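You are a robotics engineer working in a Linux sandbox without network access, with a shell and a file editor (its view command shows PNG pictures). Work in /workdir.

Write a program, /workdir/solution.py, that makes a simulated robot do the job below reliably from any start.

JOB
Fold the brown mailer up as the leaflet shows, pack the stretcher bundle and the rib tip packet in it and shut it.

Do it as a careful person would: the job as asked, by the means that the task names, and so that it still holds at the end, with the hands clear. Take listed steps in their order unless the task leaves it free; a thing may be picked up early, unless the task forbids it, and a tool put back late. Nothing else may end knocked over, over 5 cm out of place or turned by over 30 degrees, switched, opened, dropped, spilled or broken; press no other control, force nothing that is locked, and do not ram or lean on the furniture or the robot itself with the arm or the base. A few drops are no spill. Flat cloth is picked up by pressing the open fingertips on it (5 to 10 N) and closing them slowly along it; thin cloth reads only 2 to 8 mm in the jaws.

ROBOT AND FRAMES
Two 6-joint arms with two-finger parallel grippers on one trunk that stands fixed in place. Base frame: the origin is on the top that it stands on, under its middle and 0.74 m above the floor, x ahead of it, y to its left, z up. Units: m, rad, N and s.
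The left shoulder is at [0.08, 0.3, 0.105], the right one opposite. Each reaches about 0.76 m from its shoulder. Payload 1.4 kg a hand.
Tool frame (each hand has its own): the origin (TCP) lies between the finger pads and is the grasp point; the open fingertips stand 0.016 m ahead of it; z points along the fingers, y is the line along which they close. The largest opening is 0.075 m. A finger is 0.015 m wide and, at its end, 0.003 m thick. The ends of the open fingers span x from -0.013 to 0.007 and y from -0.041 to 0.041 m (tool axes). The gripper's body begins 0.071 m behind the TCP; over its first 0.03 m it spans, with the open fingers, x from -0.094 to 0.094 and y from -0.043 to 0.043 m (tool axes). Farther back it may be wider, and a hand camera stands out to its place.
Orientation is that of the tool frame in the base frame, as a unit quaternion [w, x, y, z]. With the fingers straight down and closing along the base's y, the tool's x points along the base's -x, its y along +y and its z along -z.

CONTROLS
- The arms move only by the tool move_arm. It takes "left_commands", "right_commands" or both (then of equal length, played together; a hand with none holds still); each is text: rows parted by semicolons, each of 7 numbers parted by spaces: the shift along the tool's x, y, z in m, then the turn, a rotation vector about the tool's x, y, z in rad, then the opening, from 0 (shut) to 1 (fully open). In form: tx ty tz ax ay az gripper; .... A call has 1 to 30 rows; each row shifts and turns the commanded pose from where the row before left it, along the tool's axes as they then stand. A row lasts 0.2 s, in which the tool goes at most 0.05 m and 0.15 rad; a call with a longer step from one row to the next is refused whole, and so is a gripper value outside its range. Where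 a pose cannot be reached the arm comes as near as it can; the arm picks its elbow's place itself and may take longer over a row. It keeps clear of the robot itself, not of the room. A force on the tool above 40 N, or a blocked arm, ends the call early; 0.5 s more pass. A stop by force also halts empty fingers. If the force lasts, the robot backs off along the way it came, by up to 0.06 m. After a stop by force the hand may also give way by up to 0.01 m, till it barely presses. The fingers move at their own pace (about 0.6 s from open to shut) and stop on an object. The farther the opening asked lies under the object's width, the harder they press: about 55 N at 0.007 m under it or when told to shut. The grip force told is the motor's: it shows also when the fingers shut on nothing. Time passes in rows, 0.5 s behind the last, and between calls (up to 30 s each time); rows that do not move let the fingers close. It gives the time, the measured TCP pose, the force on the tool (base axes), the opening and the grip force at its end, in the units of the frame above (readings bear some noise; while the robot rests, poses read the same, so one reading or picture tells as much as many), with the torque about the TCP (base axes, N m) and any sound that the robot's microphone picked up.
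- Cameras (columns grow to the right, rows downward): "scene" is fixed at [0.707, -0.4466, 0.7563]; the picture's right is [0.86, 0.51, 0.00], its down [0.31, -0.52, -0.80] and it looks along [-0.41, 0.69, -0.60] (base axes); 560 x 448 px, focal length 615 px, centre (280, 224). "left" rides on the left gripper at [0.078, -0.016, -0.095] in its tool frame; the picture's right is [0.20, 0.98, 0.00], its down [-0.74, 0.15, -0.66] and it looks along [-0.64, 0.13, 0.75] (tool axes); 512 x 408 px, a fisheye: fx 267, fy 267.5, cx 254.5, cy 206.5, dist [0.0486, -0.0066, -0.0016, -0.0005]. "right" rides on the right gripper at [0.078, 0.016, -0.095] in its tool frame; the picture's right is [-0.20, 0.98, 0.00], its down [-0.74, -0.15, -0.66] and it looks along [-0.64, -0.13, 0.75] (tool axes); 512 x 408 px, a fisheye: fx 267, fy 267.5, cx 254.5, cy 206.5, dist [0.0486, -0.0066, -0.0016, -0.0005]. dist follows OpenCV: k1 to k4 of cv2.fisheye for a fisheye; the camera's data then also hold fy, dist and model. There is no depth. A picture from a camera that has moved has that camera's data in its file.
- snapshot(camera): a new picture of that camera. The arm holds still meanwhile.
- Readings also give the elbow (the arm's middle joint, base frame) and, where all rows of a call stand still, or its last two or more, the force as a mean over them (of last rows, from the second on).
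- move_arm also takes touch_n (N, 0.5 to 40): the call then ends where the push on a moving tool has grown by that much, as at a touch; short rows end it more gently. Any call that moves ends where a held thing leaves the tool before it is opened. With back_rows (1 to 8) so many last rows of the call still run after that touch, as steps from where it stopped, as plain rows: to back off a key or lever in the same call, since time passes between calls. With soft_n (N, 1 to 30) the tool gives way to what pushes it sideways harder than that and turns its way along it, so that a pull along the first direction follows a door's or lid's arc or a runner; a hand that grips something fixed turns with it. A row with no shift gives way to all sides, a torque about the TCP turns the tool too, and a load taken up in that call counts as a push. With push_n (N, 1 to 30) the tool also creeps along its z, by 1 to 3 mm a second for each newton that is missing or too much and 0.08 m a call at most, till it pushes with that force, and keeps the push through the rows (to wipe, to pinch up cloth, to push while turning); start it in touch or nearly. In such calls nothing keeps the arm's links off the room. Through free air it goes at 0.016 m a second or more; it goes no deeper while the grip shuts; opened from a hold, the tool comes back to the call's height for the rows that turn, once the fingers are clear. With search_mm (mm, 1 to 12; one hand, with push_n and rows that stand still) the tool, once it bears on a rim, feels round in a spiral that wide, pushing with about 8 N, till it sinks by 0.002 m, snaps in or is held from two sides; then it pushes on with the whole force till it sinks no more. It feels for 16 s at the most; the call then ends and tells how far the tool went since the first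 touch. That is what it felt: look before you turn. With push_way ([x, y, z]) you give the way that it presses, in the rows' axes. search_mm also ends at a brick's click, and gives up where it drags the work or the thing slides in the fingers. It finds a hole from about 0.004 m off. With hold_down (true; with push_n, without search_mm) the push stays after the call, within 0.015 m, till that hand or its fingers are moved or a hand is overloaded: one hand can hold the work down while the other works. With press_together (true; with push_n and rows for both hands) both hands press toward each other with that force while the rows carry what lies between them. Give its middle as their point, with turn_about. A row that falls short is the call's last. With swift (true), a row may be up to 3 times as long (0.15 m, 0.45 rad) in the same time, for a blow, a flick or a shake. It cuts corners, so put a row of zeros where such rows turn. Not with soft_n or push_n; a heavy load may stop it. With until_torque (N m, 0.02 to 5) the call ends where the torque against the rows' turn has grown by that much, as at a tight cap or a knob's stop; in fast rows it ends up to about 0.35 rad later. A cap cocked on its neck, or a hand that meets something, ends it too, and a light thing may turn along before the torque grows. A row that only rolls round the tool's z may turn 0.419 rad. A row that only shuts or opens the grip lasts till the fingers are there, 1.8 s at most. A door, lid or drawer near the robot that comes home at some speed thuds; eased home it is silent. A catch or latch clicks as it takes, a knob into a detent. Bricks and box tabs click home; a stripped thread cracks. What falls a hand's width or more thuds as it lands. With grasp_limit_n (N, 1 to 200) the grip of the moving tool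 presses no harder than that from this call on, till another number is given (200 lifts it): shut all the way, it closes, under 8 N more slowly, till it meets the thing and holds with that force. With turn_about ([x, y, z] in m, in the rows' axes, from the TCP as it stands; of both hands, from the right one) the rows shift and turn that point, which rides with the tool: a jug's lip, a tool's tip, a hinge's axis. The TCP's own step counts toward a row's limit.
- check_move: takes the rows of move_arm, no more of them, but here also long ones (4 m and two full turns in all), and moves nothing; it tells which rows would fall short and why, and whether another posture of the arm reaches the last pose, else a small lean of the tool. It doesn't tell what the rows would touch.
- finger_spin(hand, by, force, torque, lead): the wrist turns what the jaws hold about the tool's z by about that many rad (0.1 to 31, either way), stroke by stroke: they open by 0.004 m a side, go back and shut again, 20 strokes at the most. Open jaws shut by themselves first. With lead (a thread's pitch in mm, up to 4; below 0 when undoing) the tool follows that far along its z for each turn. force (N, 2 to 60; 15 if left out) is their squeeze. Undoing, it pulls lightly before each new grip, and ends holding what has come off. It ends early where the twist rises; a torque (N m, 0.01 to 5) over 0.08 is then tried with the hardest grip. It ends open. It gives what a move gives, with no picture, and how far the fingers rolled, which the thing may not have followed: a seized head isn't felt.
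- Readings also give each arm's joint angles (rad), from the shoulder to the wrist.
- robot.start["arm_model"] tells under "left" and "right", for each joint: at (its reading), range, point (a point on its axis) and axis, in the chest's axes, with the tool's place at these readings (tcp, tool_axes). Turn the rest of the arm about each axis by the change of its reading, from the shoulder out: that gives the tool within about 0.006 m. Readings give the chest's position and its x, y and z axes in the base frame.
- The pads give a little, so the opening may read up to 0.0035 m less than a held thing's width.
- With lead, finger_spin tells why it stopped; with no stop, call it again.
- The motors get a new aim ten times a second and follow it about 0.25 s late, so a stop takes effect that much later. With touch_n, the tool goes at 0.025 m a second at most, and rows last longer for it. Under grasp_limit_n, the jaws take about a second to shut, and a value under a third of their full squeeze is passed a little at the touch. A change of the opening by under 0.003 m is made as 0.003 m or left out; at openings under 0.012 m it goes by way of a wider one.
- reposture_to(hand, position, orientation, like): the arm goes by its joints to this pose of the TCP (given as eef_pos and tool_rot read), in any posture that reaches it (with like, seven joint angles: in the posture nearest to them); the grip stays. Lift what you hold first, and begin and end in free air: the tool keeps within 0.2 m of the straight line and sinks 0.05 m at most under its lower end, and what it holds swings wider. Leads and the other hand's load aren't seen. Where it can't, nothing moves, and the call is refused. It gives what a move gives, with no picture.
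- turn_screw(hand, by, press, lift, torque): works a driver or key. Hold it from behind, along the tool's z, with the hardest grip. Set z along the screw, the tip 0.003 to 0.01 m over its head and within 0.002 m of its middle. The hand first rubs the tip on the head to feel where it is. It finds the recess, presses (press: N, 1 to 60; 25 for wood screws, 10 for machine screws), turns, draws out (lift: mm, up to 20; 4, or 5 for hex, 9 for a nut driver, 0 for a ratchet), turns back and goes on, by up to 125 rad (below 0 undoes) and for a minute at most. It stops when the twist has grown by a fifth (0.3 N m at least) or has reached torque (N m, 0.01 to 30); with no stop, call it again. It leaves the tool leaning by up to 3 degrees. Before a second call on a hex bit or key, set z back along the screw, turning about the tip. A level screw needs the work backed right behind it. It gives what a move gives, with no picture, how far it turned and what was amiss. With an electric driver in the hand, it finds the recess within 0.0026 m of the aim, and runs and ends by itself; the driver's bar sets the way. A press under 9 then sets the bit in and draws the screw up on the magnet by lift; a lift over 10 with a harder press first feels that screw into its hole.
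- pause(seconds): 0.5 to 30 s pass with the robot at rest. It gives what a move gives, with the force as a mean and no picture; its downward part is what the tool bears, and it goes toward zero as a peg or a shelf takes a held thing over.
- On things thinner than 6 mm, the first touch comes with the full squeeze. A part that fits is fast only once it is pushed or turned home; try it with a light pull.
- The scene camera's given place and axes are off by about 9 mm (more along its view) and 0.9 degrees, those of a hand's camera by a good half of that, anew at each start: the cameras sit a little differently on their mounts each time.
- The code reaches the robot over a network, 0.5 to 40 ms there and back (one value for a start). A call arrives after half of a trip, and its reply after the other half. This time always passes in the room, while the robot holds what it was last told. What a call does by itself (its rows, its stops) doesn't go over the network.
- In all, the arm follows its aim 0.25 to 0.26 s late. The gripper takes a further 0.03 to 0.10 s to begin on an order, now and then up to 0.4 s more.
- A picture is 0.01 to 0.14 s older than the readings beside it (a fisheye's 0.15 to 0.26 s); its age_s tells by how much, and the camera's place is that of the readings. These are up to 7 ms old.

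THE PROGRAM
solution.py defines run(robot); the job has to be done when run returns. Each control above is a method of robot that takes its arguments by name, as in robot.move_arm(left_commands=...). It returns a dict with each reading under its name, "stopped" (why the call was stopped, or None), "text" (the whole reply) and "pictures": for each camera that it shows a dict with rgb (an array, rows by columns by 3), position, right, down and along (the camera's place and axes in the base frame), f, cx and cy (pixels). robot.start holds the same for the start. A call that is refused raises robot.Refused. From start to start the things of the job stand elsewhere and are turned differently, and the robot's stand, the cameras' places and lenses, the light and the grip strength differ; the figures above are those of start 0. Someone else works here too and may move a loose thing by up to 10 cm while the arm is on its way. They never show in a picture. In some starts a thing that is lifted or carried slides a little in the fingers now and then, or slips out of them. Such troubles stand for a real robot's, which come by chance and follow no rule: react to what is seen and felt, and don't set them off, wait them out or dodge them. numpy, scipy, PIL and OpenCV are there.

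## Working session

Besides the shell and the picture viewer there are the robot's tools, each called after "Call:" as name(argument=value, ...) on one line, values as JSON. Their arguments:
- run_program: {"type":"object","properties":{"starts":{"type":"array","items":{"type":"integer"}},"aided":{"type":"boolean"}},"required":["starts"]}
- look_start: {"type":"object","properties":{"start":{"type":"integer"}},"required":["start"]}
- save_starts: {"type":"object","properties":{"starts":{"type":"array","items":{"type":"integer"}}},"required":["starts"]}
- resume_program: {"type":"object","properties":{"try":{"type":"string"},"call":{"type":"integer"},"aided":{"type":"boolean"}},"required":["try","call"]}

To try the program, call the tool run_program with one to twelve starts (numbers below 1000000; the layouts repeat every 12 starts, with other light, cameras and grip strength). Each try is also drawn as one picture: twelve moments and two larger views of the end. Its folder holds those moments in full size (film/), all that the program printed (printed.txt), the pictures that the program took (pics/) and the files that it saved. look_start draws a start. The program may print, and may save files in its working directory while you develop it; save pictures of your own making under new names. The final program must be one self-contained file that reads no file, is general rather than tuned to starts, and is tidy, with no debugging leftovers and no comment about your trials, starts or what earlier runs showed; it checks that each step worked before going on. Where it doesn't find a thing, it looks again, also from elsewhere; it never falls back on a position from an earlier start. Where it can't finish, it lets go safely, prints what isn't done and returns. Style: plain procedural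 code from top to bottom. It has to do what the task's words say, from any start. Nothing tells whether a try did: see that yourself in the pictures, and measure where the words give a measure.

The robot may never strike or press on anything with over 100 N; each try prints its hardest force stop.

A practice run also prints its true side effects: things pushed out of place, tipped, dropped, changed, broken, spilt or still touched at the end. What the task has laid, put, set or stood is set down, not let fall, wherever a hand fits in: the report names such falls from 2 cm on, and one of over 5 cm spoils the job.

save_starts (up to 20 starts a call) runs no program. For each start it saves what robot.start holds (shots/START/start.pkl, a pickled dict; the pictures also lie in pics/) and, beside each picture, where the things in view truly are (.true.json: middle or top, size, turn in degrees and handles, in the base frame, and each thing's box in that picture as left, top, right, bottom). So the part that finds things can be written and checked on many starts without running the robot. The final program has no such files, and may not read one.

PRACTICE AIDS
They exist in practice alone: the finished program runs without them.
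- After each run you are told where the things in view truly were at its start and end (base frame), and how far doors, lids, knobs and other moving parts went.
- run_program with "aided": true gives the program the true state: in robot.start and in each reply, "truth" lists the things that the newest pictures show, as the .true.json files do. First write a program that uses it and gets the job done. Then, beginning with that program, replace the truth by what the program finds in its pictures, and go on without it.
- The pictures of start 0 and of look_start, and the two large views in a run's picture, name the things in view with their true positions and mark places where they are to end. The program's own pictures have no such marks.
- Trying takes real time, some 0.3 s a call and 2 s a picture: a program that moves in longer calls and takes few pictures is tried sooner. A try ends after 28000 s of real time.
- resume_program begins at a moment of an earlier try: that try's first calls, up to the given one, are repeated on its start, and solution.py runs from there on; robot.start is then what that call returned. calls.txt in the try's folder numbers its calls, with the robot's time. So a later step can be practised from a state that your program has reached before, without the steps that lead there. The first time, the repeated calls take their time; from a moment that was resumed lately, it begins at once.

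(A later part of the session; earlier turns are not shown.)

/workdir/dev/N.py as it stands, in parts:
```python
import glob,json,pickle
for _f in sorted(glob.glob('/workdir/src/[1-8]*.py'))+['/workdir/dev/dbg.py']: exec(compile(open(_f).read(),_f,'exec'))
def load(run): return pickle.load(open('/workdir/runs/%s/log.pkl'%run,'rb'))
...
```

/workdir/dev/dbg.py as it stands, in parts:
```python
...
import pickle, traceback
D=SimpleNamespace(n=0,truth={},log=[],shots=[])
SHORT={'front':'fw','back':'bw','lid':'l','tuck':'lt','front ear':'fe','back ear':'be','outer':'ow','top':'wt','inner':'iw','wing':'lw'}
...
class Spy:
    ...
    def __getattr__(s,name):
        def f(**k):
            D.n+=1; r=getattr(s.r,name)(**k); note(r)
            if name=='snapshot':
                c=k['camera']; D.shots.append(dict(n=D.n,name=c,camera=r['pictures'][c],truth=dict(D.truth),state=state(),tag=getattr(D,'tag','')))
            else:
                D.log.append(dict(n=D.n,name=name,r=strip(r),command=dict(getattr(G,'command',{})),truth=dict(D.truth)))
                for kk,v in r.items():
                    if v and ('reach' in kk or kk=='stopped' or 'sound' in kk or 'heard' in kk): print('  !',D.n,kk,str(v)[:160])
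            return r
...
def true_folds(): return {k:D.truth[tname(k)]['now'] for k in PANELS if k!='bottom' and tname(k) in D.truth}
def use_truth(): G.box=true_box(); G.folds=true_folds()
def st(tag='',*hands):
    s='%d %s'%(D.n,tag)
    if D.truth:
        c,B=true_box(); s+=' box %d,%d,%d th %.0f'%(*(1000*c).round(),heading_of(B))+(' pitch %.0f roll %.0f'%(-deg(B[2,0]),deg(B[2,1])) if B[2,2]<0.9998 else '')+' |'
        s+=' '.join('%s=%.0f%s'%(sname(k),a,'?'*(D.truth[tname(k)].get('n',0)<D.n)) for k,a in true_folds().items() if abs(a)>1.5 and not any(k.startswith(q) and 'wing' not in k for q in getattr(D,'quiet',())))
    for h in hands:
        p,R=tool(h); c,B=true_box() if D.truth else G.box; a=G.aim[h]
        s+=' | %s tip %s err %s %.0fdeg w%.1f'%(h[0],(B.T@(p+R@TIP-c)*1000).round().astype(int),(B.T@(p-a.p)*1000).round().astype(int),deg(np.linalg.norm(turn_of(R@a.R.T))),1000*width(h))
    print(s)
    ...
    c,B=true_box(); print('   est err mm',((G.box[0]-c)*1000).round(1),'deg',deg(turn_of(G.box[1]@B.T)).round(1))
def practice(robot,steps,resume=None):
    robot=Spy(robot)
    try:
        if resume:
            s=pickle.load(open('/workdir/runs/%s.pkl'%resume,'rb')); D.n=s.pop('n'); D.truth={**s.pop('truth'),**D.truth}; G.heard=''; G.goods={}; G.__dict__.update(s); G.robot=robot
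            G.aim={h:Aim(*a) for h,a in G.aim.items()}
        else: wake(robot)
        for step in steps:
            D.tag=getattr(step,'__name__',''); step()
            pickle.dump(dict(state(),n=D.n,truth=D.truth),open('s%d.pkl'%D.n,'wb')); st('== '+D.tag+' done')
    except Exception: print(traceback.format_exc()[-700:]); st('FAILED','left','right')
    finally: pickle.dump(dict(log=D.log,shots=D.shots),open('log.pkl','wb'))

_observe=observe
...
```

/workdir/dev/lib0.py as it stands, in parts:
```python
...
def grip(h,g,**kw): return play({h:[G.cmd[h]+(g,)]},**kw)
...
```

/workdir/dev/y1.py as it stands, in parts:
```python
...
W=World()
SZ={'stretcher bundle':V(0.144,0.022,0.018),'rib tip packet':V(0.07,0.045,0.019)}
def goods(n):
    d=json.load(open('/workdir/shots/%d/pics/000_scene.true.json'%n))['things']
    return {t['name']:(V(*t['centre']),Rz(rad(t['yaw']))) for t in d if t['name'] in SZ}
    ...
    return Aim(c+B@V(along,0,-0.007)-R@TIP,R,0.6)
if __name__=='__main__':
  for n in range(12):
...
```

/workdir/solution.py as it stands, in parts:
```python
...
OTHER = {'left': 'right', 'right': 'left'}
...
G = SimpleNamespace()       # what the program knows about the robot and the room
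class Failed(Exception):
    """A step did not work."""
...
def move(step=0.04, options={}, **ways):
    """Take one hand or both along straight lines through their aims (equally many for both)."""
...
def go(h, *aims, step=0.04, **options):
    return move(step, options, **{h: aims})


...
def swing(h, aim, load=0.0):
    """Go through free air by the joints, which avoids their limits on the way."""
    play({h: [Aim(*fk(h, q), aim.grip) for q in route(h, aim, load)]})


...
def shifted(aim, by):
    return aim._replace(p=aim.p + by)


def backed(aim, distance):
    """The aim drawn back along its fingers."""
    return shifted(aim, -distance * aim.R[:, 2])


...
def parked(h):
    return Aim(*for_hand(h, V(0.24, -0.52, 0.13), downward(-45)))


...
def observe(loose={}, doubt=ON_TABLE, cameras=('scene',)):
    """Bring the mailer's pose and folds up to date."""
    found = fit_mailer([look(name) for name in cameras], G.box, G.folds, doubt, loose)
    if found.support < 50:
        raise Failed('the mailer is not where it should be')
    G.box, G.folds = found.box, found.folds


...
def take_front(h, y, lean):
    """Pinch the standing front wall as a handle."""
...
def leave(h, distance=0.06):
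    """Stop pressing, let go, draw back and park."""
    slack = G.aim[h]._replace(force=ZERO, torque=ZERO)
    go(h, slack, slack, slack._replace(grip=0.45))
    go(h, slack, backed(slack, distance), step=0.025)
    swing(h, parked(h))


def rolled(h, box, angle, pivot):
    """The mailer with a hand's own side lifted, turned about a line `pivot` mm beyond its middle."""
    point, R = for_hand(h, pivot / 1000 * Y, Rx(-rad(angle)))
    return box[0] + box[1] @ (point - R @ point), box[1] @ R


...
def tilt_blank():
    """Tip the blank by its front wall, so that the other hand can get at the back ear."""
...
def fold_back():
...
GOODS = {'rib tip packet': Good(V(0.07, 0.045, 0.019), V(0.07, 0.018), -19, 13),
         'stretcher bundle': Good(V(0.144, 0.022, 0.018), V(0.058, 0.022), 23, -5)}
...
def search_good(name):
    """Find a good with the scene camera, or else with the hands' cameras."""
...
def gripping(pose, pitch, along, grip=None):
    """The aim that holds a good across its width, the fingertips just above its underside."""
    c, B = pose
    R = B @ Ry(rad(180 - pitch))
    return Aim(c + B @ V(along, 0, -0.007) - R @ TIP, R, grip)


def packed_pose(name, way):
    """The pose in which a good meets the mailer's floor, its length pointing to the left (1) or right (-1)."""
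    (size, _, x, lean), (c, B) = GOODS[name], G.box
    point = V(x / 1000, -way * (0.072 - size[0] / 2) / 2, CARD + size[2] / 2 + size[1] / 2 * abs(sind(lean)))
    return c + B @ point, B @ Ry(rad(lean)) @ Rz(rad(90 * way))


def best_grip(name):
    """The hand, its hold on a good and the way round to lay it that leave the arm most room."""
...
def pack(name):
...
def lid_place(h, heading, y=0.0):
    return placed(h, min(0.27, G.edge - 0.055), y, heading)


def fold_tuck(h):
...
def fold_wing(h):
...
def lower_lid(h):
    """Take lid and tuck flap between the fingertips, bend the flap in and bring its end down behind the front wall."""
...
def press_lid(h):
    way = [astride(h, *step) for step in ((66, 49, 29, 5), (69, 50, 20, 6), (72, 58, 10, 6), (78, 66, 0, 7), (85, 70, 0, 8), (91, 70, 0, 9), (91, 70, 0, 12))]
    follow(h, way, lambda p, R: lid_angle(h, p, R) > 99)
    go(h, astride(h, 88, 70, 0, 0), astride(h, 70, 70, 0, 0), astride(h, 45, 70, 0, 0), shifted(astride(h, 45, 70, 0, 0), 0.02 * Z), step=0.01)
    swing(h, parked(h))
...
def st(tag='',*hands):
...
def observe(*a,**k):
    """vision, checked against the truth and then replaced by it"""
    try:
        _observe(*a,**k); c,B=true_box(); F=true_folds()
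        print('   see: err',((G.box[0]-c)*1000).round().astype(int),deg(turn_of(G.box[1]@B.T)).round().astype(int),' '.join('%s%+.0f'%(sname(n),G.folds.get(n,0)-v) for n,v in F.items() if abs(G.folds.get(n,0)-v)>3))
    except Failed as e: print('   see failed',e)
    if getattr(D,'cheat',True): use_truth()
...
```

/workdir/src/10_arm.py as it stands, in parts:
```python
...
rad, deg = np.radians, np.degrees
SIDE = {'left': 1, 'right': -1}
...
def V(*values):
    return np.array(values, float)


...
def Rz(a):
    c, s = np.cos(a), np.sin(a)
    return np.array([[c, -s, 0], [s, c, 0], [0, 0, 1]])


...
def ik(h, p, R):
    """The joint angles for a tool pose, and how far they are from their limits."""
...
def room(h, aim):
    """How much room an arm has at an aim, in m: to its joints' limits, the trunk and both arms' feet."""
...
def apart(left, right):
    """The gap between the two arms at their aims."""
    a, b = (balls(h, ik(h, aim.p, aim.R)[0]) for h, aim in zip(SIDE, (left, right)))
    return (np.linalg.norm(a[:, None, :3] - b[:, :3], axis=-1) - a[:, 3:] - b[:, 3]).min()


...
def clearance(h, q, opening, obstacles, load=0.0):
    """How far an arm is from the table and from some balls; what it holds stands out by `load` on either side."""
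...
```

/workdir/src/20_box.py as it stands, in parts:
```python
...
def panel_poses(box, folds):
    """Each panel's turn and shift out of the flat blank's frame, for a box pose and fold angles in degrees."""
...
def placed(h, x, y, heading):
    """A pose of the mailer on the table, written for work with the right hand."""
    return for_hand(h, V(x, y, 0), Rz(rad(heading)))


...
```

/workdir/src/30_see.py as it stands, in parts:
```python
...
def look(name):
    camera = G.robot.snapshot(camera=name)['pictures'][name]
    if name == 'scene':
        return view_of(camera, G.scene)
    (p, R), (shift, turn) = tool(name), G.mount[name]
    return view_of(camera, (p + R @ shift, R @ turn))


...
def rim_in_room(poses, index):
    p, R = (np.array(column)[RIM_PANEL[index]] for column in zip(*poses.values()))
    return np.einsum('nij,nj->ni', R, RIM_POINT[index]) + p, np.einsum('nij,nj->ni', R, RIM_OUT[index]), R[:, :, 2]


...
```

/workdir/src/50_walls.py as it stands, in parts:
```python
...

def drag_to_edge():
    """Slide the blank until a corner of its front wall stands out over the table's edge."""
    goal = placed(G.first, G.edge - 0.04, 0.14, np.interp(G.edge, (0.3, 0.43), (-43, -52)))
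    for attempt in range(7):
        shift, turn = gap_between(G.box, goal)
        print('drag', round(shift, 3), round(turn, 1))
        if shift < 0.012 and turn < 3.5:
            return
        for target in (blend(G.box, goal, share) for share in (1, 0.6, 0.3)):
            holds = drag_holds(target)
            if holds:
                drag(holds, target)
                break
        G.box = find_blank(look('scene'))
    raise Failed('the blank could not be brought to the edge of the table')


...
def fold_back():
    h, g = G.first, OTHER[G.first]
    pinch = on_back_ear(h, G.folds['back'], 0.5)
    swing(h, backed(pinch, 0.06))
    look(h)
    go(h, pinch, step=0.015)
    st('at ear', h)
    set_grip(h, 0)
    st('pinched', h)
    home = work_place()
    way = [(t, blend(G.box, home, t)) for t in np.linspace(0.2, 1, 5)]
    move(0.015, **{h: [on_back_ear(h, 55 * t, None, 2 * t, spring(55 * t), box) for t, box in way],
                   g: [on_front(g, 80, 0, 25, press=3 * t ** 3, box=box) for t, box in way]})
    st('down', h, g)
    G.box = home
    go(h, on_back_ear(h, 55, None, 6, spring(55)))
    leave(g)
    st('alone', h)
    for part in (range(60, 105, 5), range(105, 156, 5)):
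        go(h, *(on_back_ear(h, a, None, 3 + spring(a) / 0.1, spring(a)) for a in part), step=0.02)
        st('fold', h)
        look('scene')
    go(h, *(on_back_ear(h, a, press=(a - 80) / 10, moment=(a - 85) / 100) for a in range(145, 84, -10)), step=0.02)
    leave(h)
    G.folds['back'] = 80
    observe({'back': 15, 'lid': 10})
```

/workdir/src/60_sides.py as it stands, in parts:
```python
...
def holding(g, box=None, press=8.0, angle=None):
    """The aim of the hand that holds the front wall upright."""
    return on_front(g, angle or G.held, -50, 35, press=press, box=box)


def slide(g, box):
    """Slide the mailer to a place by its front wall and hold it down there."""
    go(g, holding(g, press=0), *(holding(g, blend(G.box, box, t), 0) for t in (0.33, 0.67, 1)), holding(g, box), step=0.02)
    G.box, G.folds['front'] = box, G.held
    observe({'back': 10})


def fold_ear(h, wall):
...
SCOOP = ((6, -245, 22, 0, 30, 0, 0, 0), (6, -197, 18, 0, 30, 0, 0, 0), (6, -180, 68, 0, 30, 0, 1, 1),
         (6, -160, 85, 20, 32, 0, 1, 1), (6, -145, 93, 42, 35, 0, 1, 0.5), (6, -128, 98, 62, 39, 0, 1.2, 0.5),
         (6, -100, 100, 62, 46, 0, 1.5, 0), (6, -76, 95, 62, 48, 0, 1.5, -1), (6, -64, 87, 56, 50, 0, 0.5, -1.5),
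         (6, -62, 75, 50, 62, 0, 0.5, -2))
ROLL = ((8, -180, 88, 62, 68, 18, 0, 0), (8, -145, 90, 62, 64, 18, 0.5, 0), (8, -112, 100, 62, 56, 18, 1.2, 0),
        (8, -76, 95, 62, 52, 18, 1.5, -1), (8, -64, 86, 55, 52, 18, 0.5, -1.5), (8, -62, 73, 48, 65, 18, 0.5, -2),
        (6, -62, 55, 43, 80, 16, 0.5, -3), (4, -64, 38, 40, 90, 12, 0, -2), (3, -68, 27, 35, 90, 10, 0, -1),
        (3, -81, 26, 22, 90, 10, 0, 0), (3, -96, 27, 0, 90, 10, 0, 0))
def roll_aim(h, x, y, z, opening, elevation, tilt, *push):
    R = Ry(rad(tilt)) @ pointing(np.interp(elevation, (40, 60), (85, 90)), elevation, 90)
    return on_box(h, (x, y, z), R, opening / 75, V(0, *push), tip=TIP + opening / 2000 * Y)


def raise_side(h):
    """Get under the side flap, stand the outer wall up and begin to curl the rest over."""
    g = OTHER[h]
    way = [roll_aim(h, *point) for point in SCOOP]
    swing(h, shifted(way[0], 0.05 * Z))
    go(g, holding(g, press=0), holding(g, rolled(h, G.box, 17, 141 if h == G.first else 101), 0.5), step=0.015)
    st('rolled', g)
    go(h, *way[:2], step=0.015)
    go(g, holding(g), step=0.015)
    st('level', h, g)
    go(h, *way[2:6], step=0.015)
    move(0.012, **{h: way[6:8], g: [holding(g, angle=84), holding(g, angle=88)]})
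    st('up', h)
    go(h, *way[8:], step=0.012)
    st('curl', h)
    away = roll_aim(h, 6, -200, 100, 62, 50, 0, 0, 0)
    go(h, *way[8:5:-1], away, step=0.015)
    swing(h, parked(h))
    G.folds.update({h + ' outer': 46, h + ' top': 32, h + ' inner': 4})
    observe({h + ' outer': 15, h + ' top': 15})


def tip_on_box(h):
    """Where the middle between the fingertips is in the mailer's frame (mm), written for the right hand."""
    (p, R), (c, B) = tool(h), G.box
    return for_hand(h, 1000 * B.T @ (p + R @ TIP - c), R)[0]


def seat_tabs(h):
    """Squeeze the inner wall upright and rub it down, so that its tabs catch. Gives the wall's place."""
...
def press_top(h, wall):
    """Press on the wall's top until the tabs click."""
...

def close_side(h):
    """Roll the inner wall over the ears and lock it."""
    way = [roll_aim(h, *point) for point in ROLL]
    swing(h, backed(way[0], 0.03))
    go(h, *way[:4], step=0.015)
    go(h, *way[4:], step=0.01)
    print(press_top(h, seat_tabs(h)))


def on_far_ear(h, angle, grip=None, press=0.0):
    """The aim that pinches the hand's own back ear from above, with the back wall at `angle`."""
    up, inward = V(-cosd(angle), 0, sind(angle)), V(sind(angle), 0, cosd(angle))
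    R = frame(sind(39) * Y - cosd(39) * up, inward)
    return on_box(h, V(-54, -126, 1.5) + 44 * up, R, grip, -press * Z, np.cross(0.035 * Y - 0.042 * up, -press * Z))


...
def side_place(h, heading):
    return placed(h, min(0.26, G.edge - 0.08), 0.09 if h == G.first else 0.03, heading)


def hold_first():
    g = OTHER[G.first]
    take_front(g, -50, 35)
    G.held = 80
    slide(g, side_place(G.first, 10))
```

View /workdir/runs/069_start5/film.png

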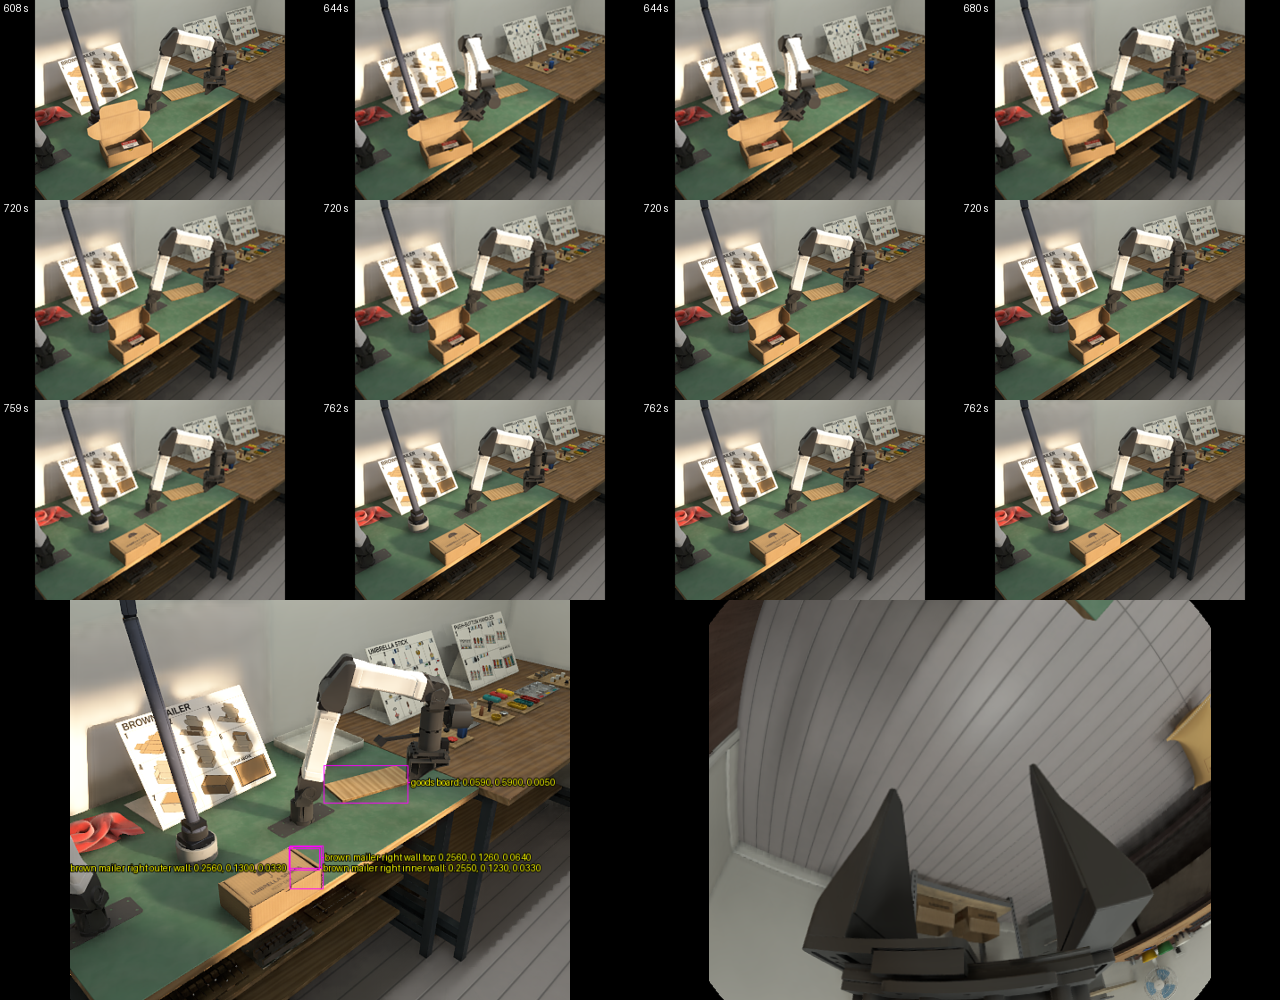

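```bash
cd /workdir; head -12 runs/069_start5/printed.txt; sed -n '/^def practice/,$p' runs/048_start5/solution.py | tail -32; echo ------; sed -n '/^def practice/,$p' runs/049_start5/solution.py | tail -14
```

```text
363 arc box 236,29,0 th -2 |fw=91 bw=91 l=8 lt=107 Llw=89 Rlw=88 | r tip [-31 -14 146] err [-2  1  5] 1deg w49.7
   tuck angle 108 r 46
364 follow [0. 0. 0.] box 236,29,0 th -2 |fw=91 bw=91 l=14 lt=111 Llw=89 Rlw=88 | r tip [-20 -14 141] err [1 1 3] 2deg w49.3
   lid angle 11 r 68
365 follow [ 0.1  0.4 -0.7] box 236,29,0 th -2 |fw=91 bw=91 l=20 lt=111 Llw=89 Rlw=88 | r tip [-12 -14 136] err [2 1 2] 2deg w49.3
   lid angle 18 r 67
366 follow [-0.1  0.4 -0.8] box 236,29,0 th -2 |fw=91 bw=91 l=26 lt=112 Llw=89 Rlw=88 | r tip [ -3 -13 128] err [ 3  1 -1] 2deg w49.3
   lid angle 26 r 65
367 follow [-0.9 -0.5  0.2] box 236,29,0 th -2 |fw=90 bw=91 l=26 lt=114 Llw=89 Rlw=88 | r tip [  0 -14 124] err [0 1 0] 1deg w49.3
   lid angle 29 r 65
368 follow [-0.9 -0.7  0.3] box 236,29,0 th -2 |fw=90 bw=91 l=28 lt=120 Llw=89 Rlw=88 | r tip [  2 -15 118] err [-4  0  0] 1deg w47.6
   lid angle 32 r 63
    leave(h)
    observe({'back': 15, 'front': 10})
    take_front(g, -50, 35)
    G.held = 89
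    slide(g, side_place(h, 15))
    fold_ear(h, 'front')
    fold_ear(h, 'back')
    swing(h, parked(h))
def side2():
    h, g = OTHER[G.first], G.first
    slide(g, side_place(h, 15))
    way = [roll_aim(h, *point) for point in SCOOP[:7]]
    roll = [roll_aim(h, *point) for point in ROLL]
    swing(h, shifted(way[0], 0.04 * Z))
    go(g, holding(g, press=0), holding(g, rolled(h, G.box, 17, 101), 0.5), step=0.015)
    st('rolled', g)
    go(h, *way[:2], step=0.015)
    go(g, holding(g), step=0.015)
    st('level', h, g)
    go(h, *way[2:6], step=0.015)
    st('up', h)
    go(h, *roll[2:4], step=0.012)
    st('over', h)
    go(h, *roll[4:], step=0.01)
    st('rolled in', h)
    look('scene')
def lock2():
    h, g = OTHER[G.first], G.first
    print(press_top(h, seat_tabs(h)))
    look('left')
def run(robot): practice(robot,[ears2,side2],'045_start5/s193')
D.quiet=['right']
------
    try:
        _observe(*a,**k); c,B=true_box(); F=true_folds()
        print('   see: err',((G.box[0]-c)*1000).round().astype(int),deg(turn_of(G.box[1]@B.T)).round().astype(int),' '.join('%s%+.0f'%(sname(n),G.folds.get(n,0)-v) for n,v in F.items() if abs(G.folds.get(n,0)-v)>3))
    except Failed as e: print('   see failed',e)
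    if getattr(D,'cheat',True): use_truth()
def lock2():
    h, g = OTHER[G.first], G.first
    leave(g)
    print(press_top(h, seat_tabs(h)))
    look('left')
    swing(h, parked(h))
    look('scene')
def run(robot): practice(robot,[lock2],'048_start5/s226')
D.quiet=['right']
```

```bash
cd /workdir && python3 - <<'E'
p='src/60_sides.py'; s=open(p).read()
a=s.index('def raise_side('); b=s.index('def tip_on_box(')
s=s[:a]+'''def scoop(h):
    """Get under the side flap while the other hand tips the mailer, and stand the outer wall up."""
    g = OTHER[h]
    way = [roll_aim(h, *point) for point in SCOOP[:6]]
    swing(h, shifted(way[0], 0.045 * Z))
    go(g, holding(g, press=0), holding(g, rolled(h, G.box, 17, 141 if h == G.first else 101), 0.5), step=0.015)
    st('rolled', g)
    go(h, *way[:2], step=0.015)
    go(g, holding(g), step=0.015)
    st('level', h, g)
    go(h, *way[2:], step=0.015)


def curl_side(h):
    """Begin to curl the side flap over, so that it stays up by itself."""
    g = OTHER[h]
    way = [roll_aim(h, *point) for point in SCOOP[6:]]
    move(0.012, **{h: way[:2], g: [holding(g, angle=84), holding(g, angle=88)]})
    st('up', h)
    go(h, *way[2:], step=0.012)
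    st('curl', h)
    go(h, *way[2::-1], roll_aim(h, 6, -200, 100, 62, 50, 0, 0, 0), step=0.015)
    swing(h, parked(h))
    G.folds.update({h + ' outer': 46, h + ' top': 32, h + ' inner': 4})
    observe({h + ' outer': 15, h + ' top': 15})


'''+s[b:]
a=s.index('def close_side('); b=s.index('def on_far_ear(')
s=s[:a]+'''def roll_in(h, start):
    """Roll the inner wall over the ears."""
    way = [roll_aim(h, *point) for point in ROLL]
    go(h, *way[start:4], step=0.013)
    st('over', h)
    go(h, *way[4:], step=0.01)
    st('rolled in', h)


def lock_side(h):
    G.heard = ''
    wall = seat_tabs(h)
    if 'click' not in G.heard and not press_top(h, wall):
        raise Failed('the side wall did not click home')
    G.folds.update({h + ' outer': 90, h + ' top': 90, h + ' inner': 90, 'front': 89, 'back': 89})
    swing(h, parked(h))


'''+s[b:]
a=s.index('def hold_first(')
s=s[:a]+'''def fold_ears(h, held, heading):
    g = OTHER[h]
    take_front(g, -50, 35)
    G.held = held
    slide(g, side_place(h, heading))
    fold_ear(h, 'front')
    fold_ear(h, 'back')
    swing(h, parked(h))
    slide(g, side_place(h, heading))


def first_ears():
    fold_ears(G.first, 80, 10)


def first_flap():
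    scoop(G.first)
    curl_side(G.first)


def first_side():
    h = G.first
    swing(h, backed(roll_aim(h, *ROLL[0]), 0.03))
    roll_in(h, 0)
    lock_side(h)
    leave(OTHER[h])
    observe({'back': 5, 'front': 5})


def second_ears():
    fold_ears(OTHER[G.first], 89, 15)


def second_side():
    h = OTHER[G.first]
    scoop(h)
    roll_in(h, 2)
    leave(G.first)
    lock_side(h)
    observe()
'''
open(p,'w').write(s)
E
cat > src/85_steps.py <<'E'


def find_goods():
    for name in GOODS:
        search_good(name)


def set_for_packing():
    g = OTHER[G.first]
    G.held = 90
    take_front(g, -50, 35)
    slide(g, lid_place(G.first, -15))
    leave(g)
    observe()


def pack_goods():
    for name in GOODS:
        pack(name)


def tuck():
    fold_tuck(G.first)


def wing(h):
    g = OTHER[h]
    take_front(g, -50, 35)
    slide(g, lid_place(h, 20))
    fold_wing(h)
    if h == G.first:
        slide(g, lid_place(h, -2, 0.035))
    leave(g)
    observe()


def wing1():
    wing(OTHER[G.first])


def wing2():
    wing(G.first)


def shut():
    lower_lid(G.first)
    press_lid(G.first)
    G.folds.update(lid=90, tuck=90)
    observe()


def tilt_and_back():
    tilt_blank()
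    fold_back()


STEPS = [find_goods, drag_to_edge, fold_front, tilt_and_back, first_ears, first_flap, square_back, first_side, second_ears, second_side,
         set_for_packing, pack_goods, tuck, wing1, wing2, shut]
E
sed -n '/^def practice/,$p' runs/050_start5/solution.py | tail -22; sed -n '/^def practice/,$p' runs/024_start5/solution.py | tail -8;  sed -n '/^def practice/,$p' runs/021_start5/solution.py | tail -5; cat runs/021_start5/printed.txt | cut -c1-200 | head -40
```

```text
    if getattr(D,'cheat',True): use_truth()
def place():
    h='right'; G.held=90
    observe({})
    take_front(h, -50, 35)
    slide(h, lid_place(h,-15))
    leave(h)
    observe({})
def tuck(): fold_tuck('right'); look('scene')
def wing1():
    take_front('right', -50, 35)
    slide('right', lid_place('left',20))
    fold_wing('left')
def wing2():
    leave('right')
    take_front('left', -50, 35)
    slide('left', lid_place('right',20))
    fold_wing('right')
    leave('left')
    observe({})
def run(robot): practice(robot,[place,tuck,wing1,wing2],'049_start5/s245')
D.quiet=['right','left']
        print('   see: err',((G.box[0]-c)*1000).round().astype(int),deg(turn_of(G.box[1]@B.T)).round().astype(int),' '.join('%s%+.0f'%(sname(n),G.folds.get(n,0)-v) for n,v in F.items() if abs(G.folds.get(n,0)-v)>3))
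    except Failed as e: print('   see failed',e)
    if getattr(D,'cheat',True): use_truth()
def fix(): G.folds={'front':80}; observe({'front':15})
def fe(): fold_ear(G.first,'front')
def be(): fold_ear(G.first,'back')
def side(): roll_side(G.first)
def run(robot): practice(robot,[fix,tilt_blank,fold_back,hold_first,fe,be,side],'021_start5/s107')
            D.tag=getattr(step,'__name__',''); step()
            pickle.dump(dict(state(),n=D.n,truth=D.truth),open('s%d.pkl'%D.n,'wb')); st('== '+D.tag+' done')
    except Exception: print(traceback.format_exc()[-700:]); st('FAILED','left','right')
    finally: pickle.dump(dict(log=D.log,shots=D.shots),open('log.pkl','wb'))
def run(robot): practice(robot,[calibrate,info,drag_to_edge,chk,fold_front])
48 == calibrate done box 166,118,2 th -3 tilt 0 |
   est err mm [-10.7   3.4   0. ] deg [ 0.  0. -0.]
edge 0.295 right [[-0.1, 0.1, 1.5, 1.2, 0.7, -2.6], [0.2, 0.6, 1.2, 0.6, -1.7, -1.5]]
48 == info done box 166,118,2 th -3 tilt 0 |
drag 0.101 40.0
51 pressed box 166,118,2 th -3 tilt 0 | | l tip [-81 -23   5] err [4 6 2] 2deg w0.0 | r tip [   4 -205    3] err [ 4 -4  0] 2deg w0.0
52 drag box 167,118,2 th -4 tilt 0 | | l tip [-79 -22   4] err [0 2 2] 1deg w0.0 | r tip [   5 -202    3] err [ 6 -4  0] 1deg w0.0
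53 drag box 171,121,2 th -6 tilt 0 | | l tip [-78 -22   5] err [-3  0  1] 1deg w0.0 | r tip [   1 -198    4] err [ 3 -1  1] 1deg w0.0
54 drag box 177,123,2 th -8 tilt 0 | | l tip [-76 -22   4] err [-3 -1  1] 1deg w0.0 | r tip [  -3 -196    4] err [1 1 1] 0deg w0.0
55 drag box 182,124,2 th -10 tilt 0 | | l tip [-75 -22   4] err [-2 -1  1] 1deg w0.0 | r tip [  -4 -196    4] err [0 1 1] 1deg w0.0
56 drag box 183,124,2 th -10 tilt 0 | | l tip [-76 -21   4] err [-1 -1  1] 1deg w0.0 | r tip [  -5 -196    4] err [0 1 1] 1deg w0.0
drag 0.085 33.3
63 pressed box 183,124,2 th -10 tilt 0 | | l tip [ 9 73  1] err [10 -1 -2] 2deg w0.0 | r tip [   4 -198    3] err [4 2 0] 0deg w0.0
64 drag box 189,126,2 th -13 tilt 0 | | l tip [15 75  0] err [ 3 -2 -3] 2deg w0.0 | r tip [   1 -193    3] err [3 4 0] 1deg w0.0
65 drag box 201,130,2 th -17 tilt 0 | | l tip [22 75  0] err [ 4 -2 -3] 2deg w0.0 | r tip [  -4 -192    3] err [1 5 0] 2deg w0.0
66 drag box 208,133,2 th -20 tilt 0 | | l tip [28 77  0] err [ 3 -1 -3] 1deg w0.0 | r tip [  -6 -191    4] err [1 4 1] 1deg w0.0
67 drag box 212,135,2 th -22 tilt 0 | | l tip [32 79  0] err [ 1  0 -3] 1deg w0.0 | r tip [  -6 -191    4] err [1 2 1] 1deg w0.0
68 drag box 212,135,2 th -22 tilt 0 | | l tip [32 79  0] err [ 2  0 -3] 1deg w0.0 | r tip [  -7 -191    4] err [0 2 1] 1deg w0.0
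drag 0.055 20.5
75 pressed box 212,135,2 th -22 tilt 0 | | l tip [-79 -31   2] err [ 7 -1 -1] 2deg w0.0 | r tip [  87 -124    2] err [ 7 -2 -1] 2deg w0.0
76 drag box 221,139,2 th -25 tilt 0 | | l tip [-76 -28   2] err [ 4 -2 -1] 1deg w0.0 | r tip [  92 -123    1] err [10  3 -2] 3deg w0.0
77 drag box 232,143,2 th -28 tilt 0 | | l tip [-74 -23   1] err [ 0 -3 -1] 1deg w0.0 | r tip [  90 -125    1] err [ 8  5 -2] 3deg w0.0
78 drag box 242,147,2 th -32 tilt 0 | | l tip [-71 -21   1] err [-2 -2 -2] 0deg w0.0 | r tip [  91 -125    2] err [ 7  6 -1] 3deg w0.0
79 drag box 248,148,2 th -34 tilt 0 | | l tip [-69 -17   1] err [-2 -1 -2] 1deg w0.0 | r tip [  89 -126    1] err [ 5  4 -2] 2deg w0.0
80 drag box 249,148,2 th -34 tilt 0 | | l tip [-69 -16   1] err [-1  0 -2] 1deg w0.0 | r tip [  87 -127    2] err [ 4  4 -1] 2deg w0.0
drag 0.021 8.3
87 pressed box 249,147,2 th -35 tilt 0 | | l tip [-78  79   0] err [ 9  5 -2] 2deg w0.0 | r tip [   6 -202    3] err [ 6 -1  0] 2deg w0.0
88 drag box 250,147,2 th -36 tilt 0 | | l tip [-75  79   0] err [ 4  3 -3] 2deg w0.0 | r tip [   5 -200    3] err [5 0 1] 1deg w0.0
89 drag box 254,146,2 th -38 tilt 0 | | l tip [-74  79   0] err [ 2  3 -3] 1deg w0.0 | r tip [   1 -200    4] err [1 2 1] 1deg w0.0
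90 drag box 257,145,2 th -40 tilt 0 | | l tip [-73  79   0] err [ 1  2 -3] 1deg w0.0 | r tip [   2 -199    4] err [-1  2  1] 1deg w0.0
91 drag box 258,145,2 th -41 tilt 0 | | l tip [-72  78   0] err [-1  2 -3] 0deg w0.0 | r tip [   3 -199    4] err [-1  2  1] 1deg w0.0
92 drag box 258,144,2 th -41 tilt 0 | | l tip [-71  79   0] err [ 0  2 -3] 0deg w0.0 | r tip [   2 -199    4] err [-2  2  1] 1deg w0.0
drag 0.012 2.1
96 == drag_to_edge done box 258,144,2 th -41 tilt 0 |
   est err mm [-1.8 -0.3 -0.1] deg [-0.1 -0.1  0.1]
96 == chk done box 258,144,2 th -41 tilt 0 |
98 at edge box 258,144,2 th -41 tilt 0 | | r tip [86 64  6] err [ 3 -2  4] 1deg w33.9
99 pinched box 258,144,8 th -41 tilt 2 | | r tip [86 63  6] err [ 3 -3  4] 1deg w2.4
100 fold box 258,144,2 th -41 tilt 0 |fw=37 | r tip [79 63 21] err [ 3 -3 -1] 2deg w2.4
101 fold box 283,140,6 th -11 tilt 11 |fw=107 bw=-4 l=-2 | r tip [42 67 32] err [13 -4  0] 2deg w2.4
```

```bash
cd /workdir && cat > dev/dry.py <<'E'
"""dry run of the steps on each layout: reach, arm-arm gap, gap to the goods board"""
import sys
from N import *
import N
LAY={0:(.39,.257,.204,52,(.125,.55,-177),(.268,.552,94)),1:(.295,.209,-.174,92,(.059,.146,-179),(.202,.144,92)),2:(.34,.21,.158,59,(.123,.602,104),(.154,.462,15)),
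3:(.35,.202,.228,82,(.144,.534,-124),(.228,.649,147)),4:(.373,.231,.214,75,(.092,.596,126),(.172,.478,37)),5:(.308,.166,.118,87,(.071,.634,77),(.034,.496,-12)),
6:(.358,.213,.127,96,(.155,.599,43),(.048,.504,-46)),7:(.358,.179,.129,113,(.109,.504,-178),(.252,.505,93)),8:(.423,.236,.198,77,(.196,.577,160),(.329,.523,71)),
9:(.388,.242,.159,69,(.211,.468,-124),(.296,.584,147)),10:(.345,.238,-.134,110,(.125,.153,-172),(.267,.168,99)),11:(.338,.242,.194,78,(.154,.603,115),(.21,.471,26))}
REC=[]
def play(tracks,**o):
    for aims in zip(*tracks.values()):
        for h,a in zip(tracks,aims):
            G.aim[h]=a._replace(grip=None); G.grip[h]=G.grip[h] if a.grip is None else a.grip
        REC.append((D.tag,sys._getframe(1).f_code.co_name if sys._getframe(1).f_code.co_name not in('move',) else sys._getframe(3).f_code.co_name,tuple(tracks),dict(G.aim),dict(G.grip),G.box,dict(G.folds)))
    G.heard+='click'
    return True
def swing(h,aim,load=0): play({h:[aim]})
N.play=play; N.swing=swing; N.tool=lambda h:G.aim[h][:2]; N.width=lambda h:0.075*G.grip[h]; N.observe=lambda *a,**k:None; N.look=lambda n:None; N.st=lambda *a:None; N.print=lambda *a,**k:None
def board(k):
    b,p=LAY[k][4:]; B=Rz(rad(b[2])); c=V(b[0],b[1],0)-0.045*B[:,0]-V(0.01,0,0); return c,B
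def setup(k):
    e,x,y,yaw,b,p=LAY[k]; G.edge=e-0.012; G.box=(V(x-0.01,y,0),Rz(rad(yaw-90))); G.folds={}; G.first='right' if y>0 else 'left'; G.heard=''
    G.offset={h:np.zeros(6) for h in SIDE}; G.aim={h:parked(h) for h in SIDE}; G.grip={h:1.0 for h in SIDE}
    G.goods={'stretcher bundle':(V(b[0]-.01,b[1],.018),Rz(rad(b[2]))),'rib tip packet':(V(p[0]-.01,p[1],.019),Rz(rad(p[2]+90)))}
    REC.clear()
def board_balls(k,goods):
    c,B=board(k); g=np.stack(np.meshgrid(np.linspace(-.13,.13,27),np.linspace(-.05,.05,11),0.004),-1).reshape(-1,3)
    out=[np.column_stack([c+g@B.T,np.full(len(g),.005)])]
    for n,(p,R) in goods.items():
        s=GOODS[n].size; g=np.stack(np.meshgrid(np.linspace(-s[0]/2+.005,s[0]/2-.005,14),np.linspace(-s[1]/2+.005,s[1]/2-.005,4),.004),-1).reshape(-1,3)
        out.append(np.column_stack([p+g@R.T,np.full(len(g),.005)]))
    return np.vstack(out)
def run_layout(k,steps=None,detail=False):
    setup(k); goods=dict(G.goods)
    for step in steps or STEPS:
        n=D.tag=step.__name__
        if n=='find_goods':
            if hasattr(N,'plan_places'): N.plan_places()
            continue
        if n=='drag_to_edge': G.box=N.edge_place(); REC.append((n,n,(),dict(G.aim),dict(G.grip),G.box,{})); continue
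        if n=='pack_goods':
            for name in GOODS:
                h,pose,hold,way=best_grip(name)
                for a in (gripping(pose,*hold,.6),gripping(packed_pose(name,way),*hold)): play({h:[shifted(a,0.085*Z),a]})
                swing(h,parked(h))
            G.goods={}; continue
        if n=='tilt_and_back': G.folds['back']=0
        try: step()
        except Failed as e: print('fail',n,e)
    out={}
    for tag,fn,hands,aims,grips,box,folds in REC:
        o=out.setdefault(tag,[(9,''),(9,''),(9,''),9]); G.box,G.folds=box,folds
        packed=[s.__name__ for s in STEPS].index(tag)>=[s.__name__ for s in STEPS].index('pack_goods')
        bb=board_balls(k,{} if packed else goods)
        for h in hands:
            o[0]=min(o[0],(room(h,aims[h]),h[0]+':'+fn))
            if tag!='pack_goods':
                e=G.edge; G.edge=-9; o[2]=min(o[2],(clearance(h,ik(h,aims[h].p,aims[h].R)[0],grips[h],bb),h[0]+':'+fn)); G.edge=e
        o[1]=min(o[1],(apart(aims['left'],aims['right']),fn))
        P=panel_poses(box,folds); pts=rim_in_room(P,slice(None))[0]
        if not detail or 1: o[3]=min(o[3],(cdist(pts[::3],bb[:,:3]).min()-0.0065))
    return out
if __name__=='__main__':
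    for k in map(int,sys.argv[2:]):
        lim=float(sys.argv[1]); s=''
        for tag,o in run_layout(k).items():
            t=' '.join('%s %.0f(%s)'%(n,1000*v[0],v[1]) for n,v in zip(('room','apart','hand-board'),o[:3]) if 1000*v[0]<lim*(1 if n=='room' else 0.6))+(' box-board %.0f'%(1000*o[3]) if 1000*o[3]<lim*.6 else '')
            if t: s+='\n   '+tag+': '+t
        print('layout',k,'edge',LAY[k][0],s)
E
python3 - <<'E'
p='/workdir/src/50_walls.py'; s=open(p).read()
s=s.replace('''def drag_to_edge():
    """Slide the blank until a corner of its front wall stands out over the table's edge."""
    goal = placed(G.first, G.edge - 0.04, 0.14, np.interp(G.edge, (0.3, 0.43), (-43, -52)))
''','''def edge_place():
    return placed(G.first, G.edge - 0.04, 0.14, np.interp(G.edge, (0.3, 0.43), (-43, -52)))


def drag_to_edge():
    """Slide the blank until a corner of its front wall stands out over the table's edge."""
    goal = edge_place()
''')
open(p,'w').write(s)
E
cd dev && time python3 dry.py 26 5 2 8 1 10
```

```text
layout 5 edge 0.308 
   tilt_and_back: room -56(r:swing)
   first_flap: room 20(r:swing)
   first_side: room 6(r:swing)
   second_side: room 6(r:scoop)
   pack_goods: room 3(l:run_layout)
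   tuck: room 21(l:leave)
   wing1: room 17(l:swing)
   wing2: room 17(r:swing)
layout 2 edge 0.34 
   tilt_and_back: room -56(r:swing)
   first_side: room 17(r:swing)
   second_side: room 15(l:seat_tabs)
   pack_goods: room 10(l:run_layout)
   tuck: room 24(l:leave)
   wing1: room 20(l:swing)
   wing2: room 20(r:swing)
layout 8 edge 0.423 
   tilt_and_back: room -56(r:swing)
   first_side: room 17(r:swing)
   second_ears: room 20(l:fold_ear)
   second_side: room 10(l:seat_tabs)
   tuck: room 24(l:leave)
   wing1: room 20(l:swing)
   wing2: room 20(r:swing)
layout 1 edge 0.295 
   fold_front:  box-board 2
   tilt_and_back: room -56(l:swing) hand-board -24(l:fold_back) box-board 2
   first_ears: hand-board -7(l:fold_ear) box-board -3
   first_flap: room 8(l:scoop) hand-board 14(l:scoop) box-board -3
   square_back:  box-board 14
   first_side: room 1(l:swing) box-board 14
   second_ears:  box-board -5
   second_side: room -7(l:scoop) box-board -5
   set_for_packing:  box-board -5
   pack_goods: room 13(l:run_layout) box-board -3
   tuck: room 18(r:leave) box-board -3
   wing1: room 15(r:swing) box-board -5
   wing2: room 15(l:swing) box-board -5
   shut: room 16(l:lower_lid)
layout 10 edge 0.345 
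   tilt_and_back: room -56(l:swing) hand-board -16(l:fold_back) box-board 10
   first_ears: hand-board -7(l:fold_ear) box-board -3
   first_flap: hand-board 2(l:scoop) box-board -3
   first_side: room 17(l:swing)
   second_ears: room 24(r:fold_ear) box-board -5
   second_side: room 13(r:seat_tabs) box-board -5
   set_for_packing:  box-board -5
   pack_goods: room 16(l:run_layout) box-board 11
   tuck: room 24(r:leave) box-board 11
   wing1: room 20(r:swing) box-board 7
   wing2: room 20(l:swing) box-board 4/workdir/src/10_arm.py:276: RuntimeWarning: divide by zero encountered in scalar divide
  extra *= min(1, limit / np.linalg.norm(extra))

real	0m12.494s
user	0m12.272s
sys	0m0.148s
```

```bash
cd /workdir && python3 - <<'E'
p='src/10_arm.py'; s=open(p).read()
s=s.replace("extra *= min(1, limit / np.linalg.norm(extra))","extra *= limit / max(limit, np.linalg.norm(extra))")
open(p,'w').write(s)
p='dev/dbg.py'; s=open(p).read()
s=s.replace("def practice(robot,steps,resume=None):\n    robot=Spy(robot)\n","""def practice(robot,steps,resume=None):
    global print
    import builtins,time
    out=open('log.txt','w'); t0=time.time()
    def print(*a): builtins.print(*a,file=out,flush=True)
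    robot=Spy(robot); D.live=True
""")
s=s.replace("st('== '+D.tag+' done')\n","st('== '+D.tag+' done'); last='all done'\n")
s=s.replace("except Exception: print(traceback.format_exc()[-700:]); st('FAILED','left','right')\n    finally: pickle","except Exception as e: print(traceback.format_exc()[-700:]); st('FAILED','left','right'); last='FAILED in %s: %r'%(D.tag,e)\n    finally: builtins.print(last,D.n); pickle")
s=s.replace("""    try:
        _observe(*a,**k); c,B""","""    D.obs=(a,k,__import__('sys')._getframe(1).f_code.co_name)
    try:
        _observe(*a,**k); c,B""")
s=s.replace("    if getattr(D,'cheat',True): use_truth()\n","""    D.obs=None
    if getattr(D,'cheat',True): use_truth()
_swing=swing
def swing(h,aim,*a):
    _swing(h,aim,*a)
    who=__import__('sys')._getframe(1).f_code.co_name
    if getattr(D,'extra',False) and who not in('survey','drag','hover_over','lay_in','search_good') and np.linalg.norm(aim.p-parked(h).p)>0.01: D.obs=('hover',who); look(h); D.obs=None
""")
s=s.replace("tag=getattr(D,'tag','')))","tag=getattr(D,'tag',''),obs=getattr(D,'obs',None)))")
# quiet: hide folds that are done
s=s.replace("if abs(a)>1.5 and not any(k.startswith(q) and 'wing' not in k for q in getattr(D,'quiet',())))","if abs(a)>1.5 and (tag.startswith('==') or tag=='FAILED' or abs(a-D.shown.get(k,0))>1.5))\n        D.shown.update({k:a for k,a in true_folds().items() if abs(a-D.shown.get(k,0))>1.5})")
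s=s.replace("D=SimpleNamespace(n=0,","D=SimpleNamespace(shown={},n=0,")
open(p,'w').write(s)
for p in ('src/50_walls.py',):
    s=open(p).read(); s=s.replace("    look(h)\n","").replace("        look('scene')\n    go(h, *(on_back_ear","    go(h, *(on_back_ear"); open(p,'w').write(s)
E
grep -n "look(" src/50_walls.py; cat > dev/x0.py <<'E'
def run(robot): practice(robot,[calibrate,info]+STEPS)
D.extra=True
E
dev/mk dev/x0.py
```

```text
88:        G.box = find_blank(look('scene'))
```

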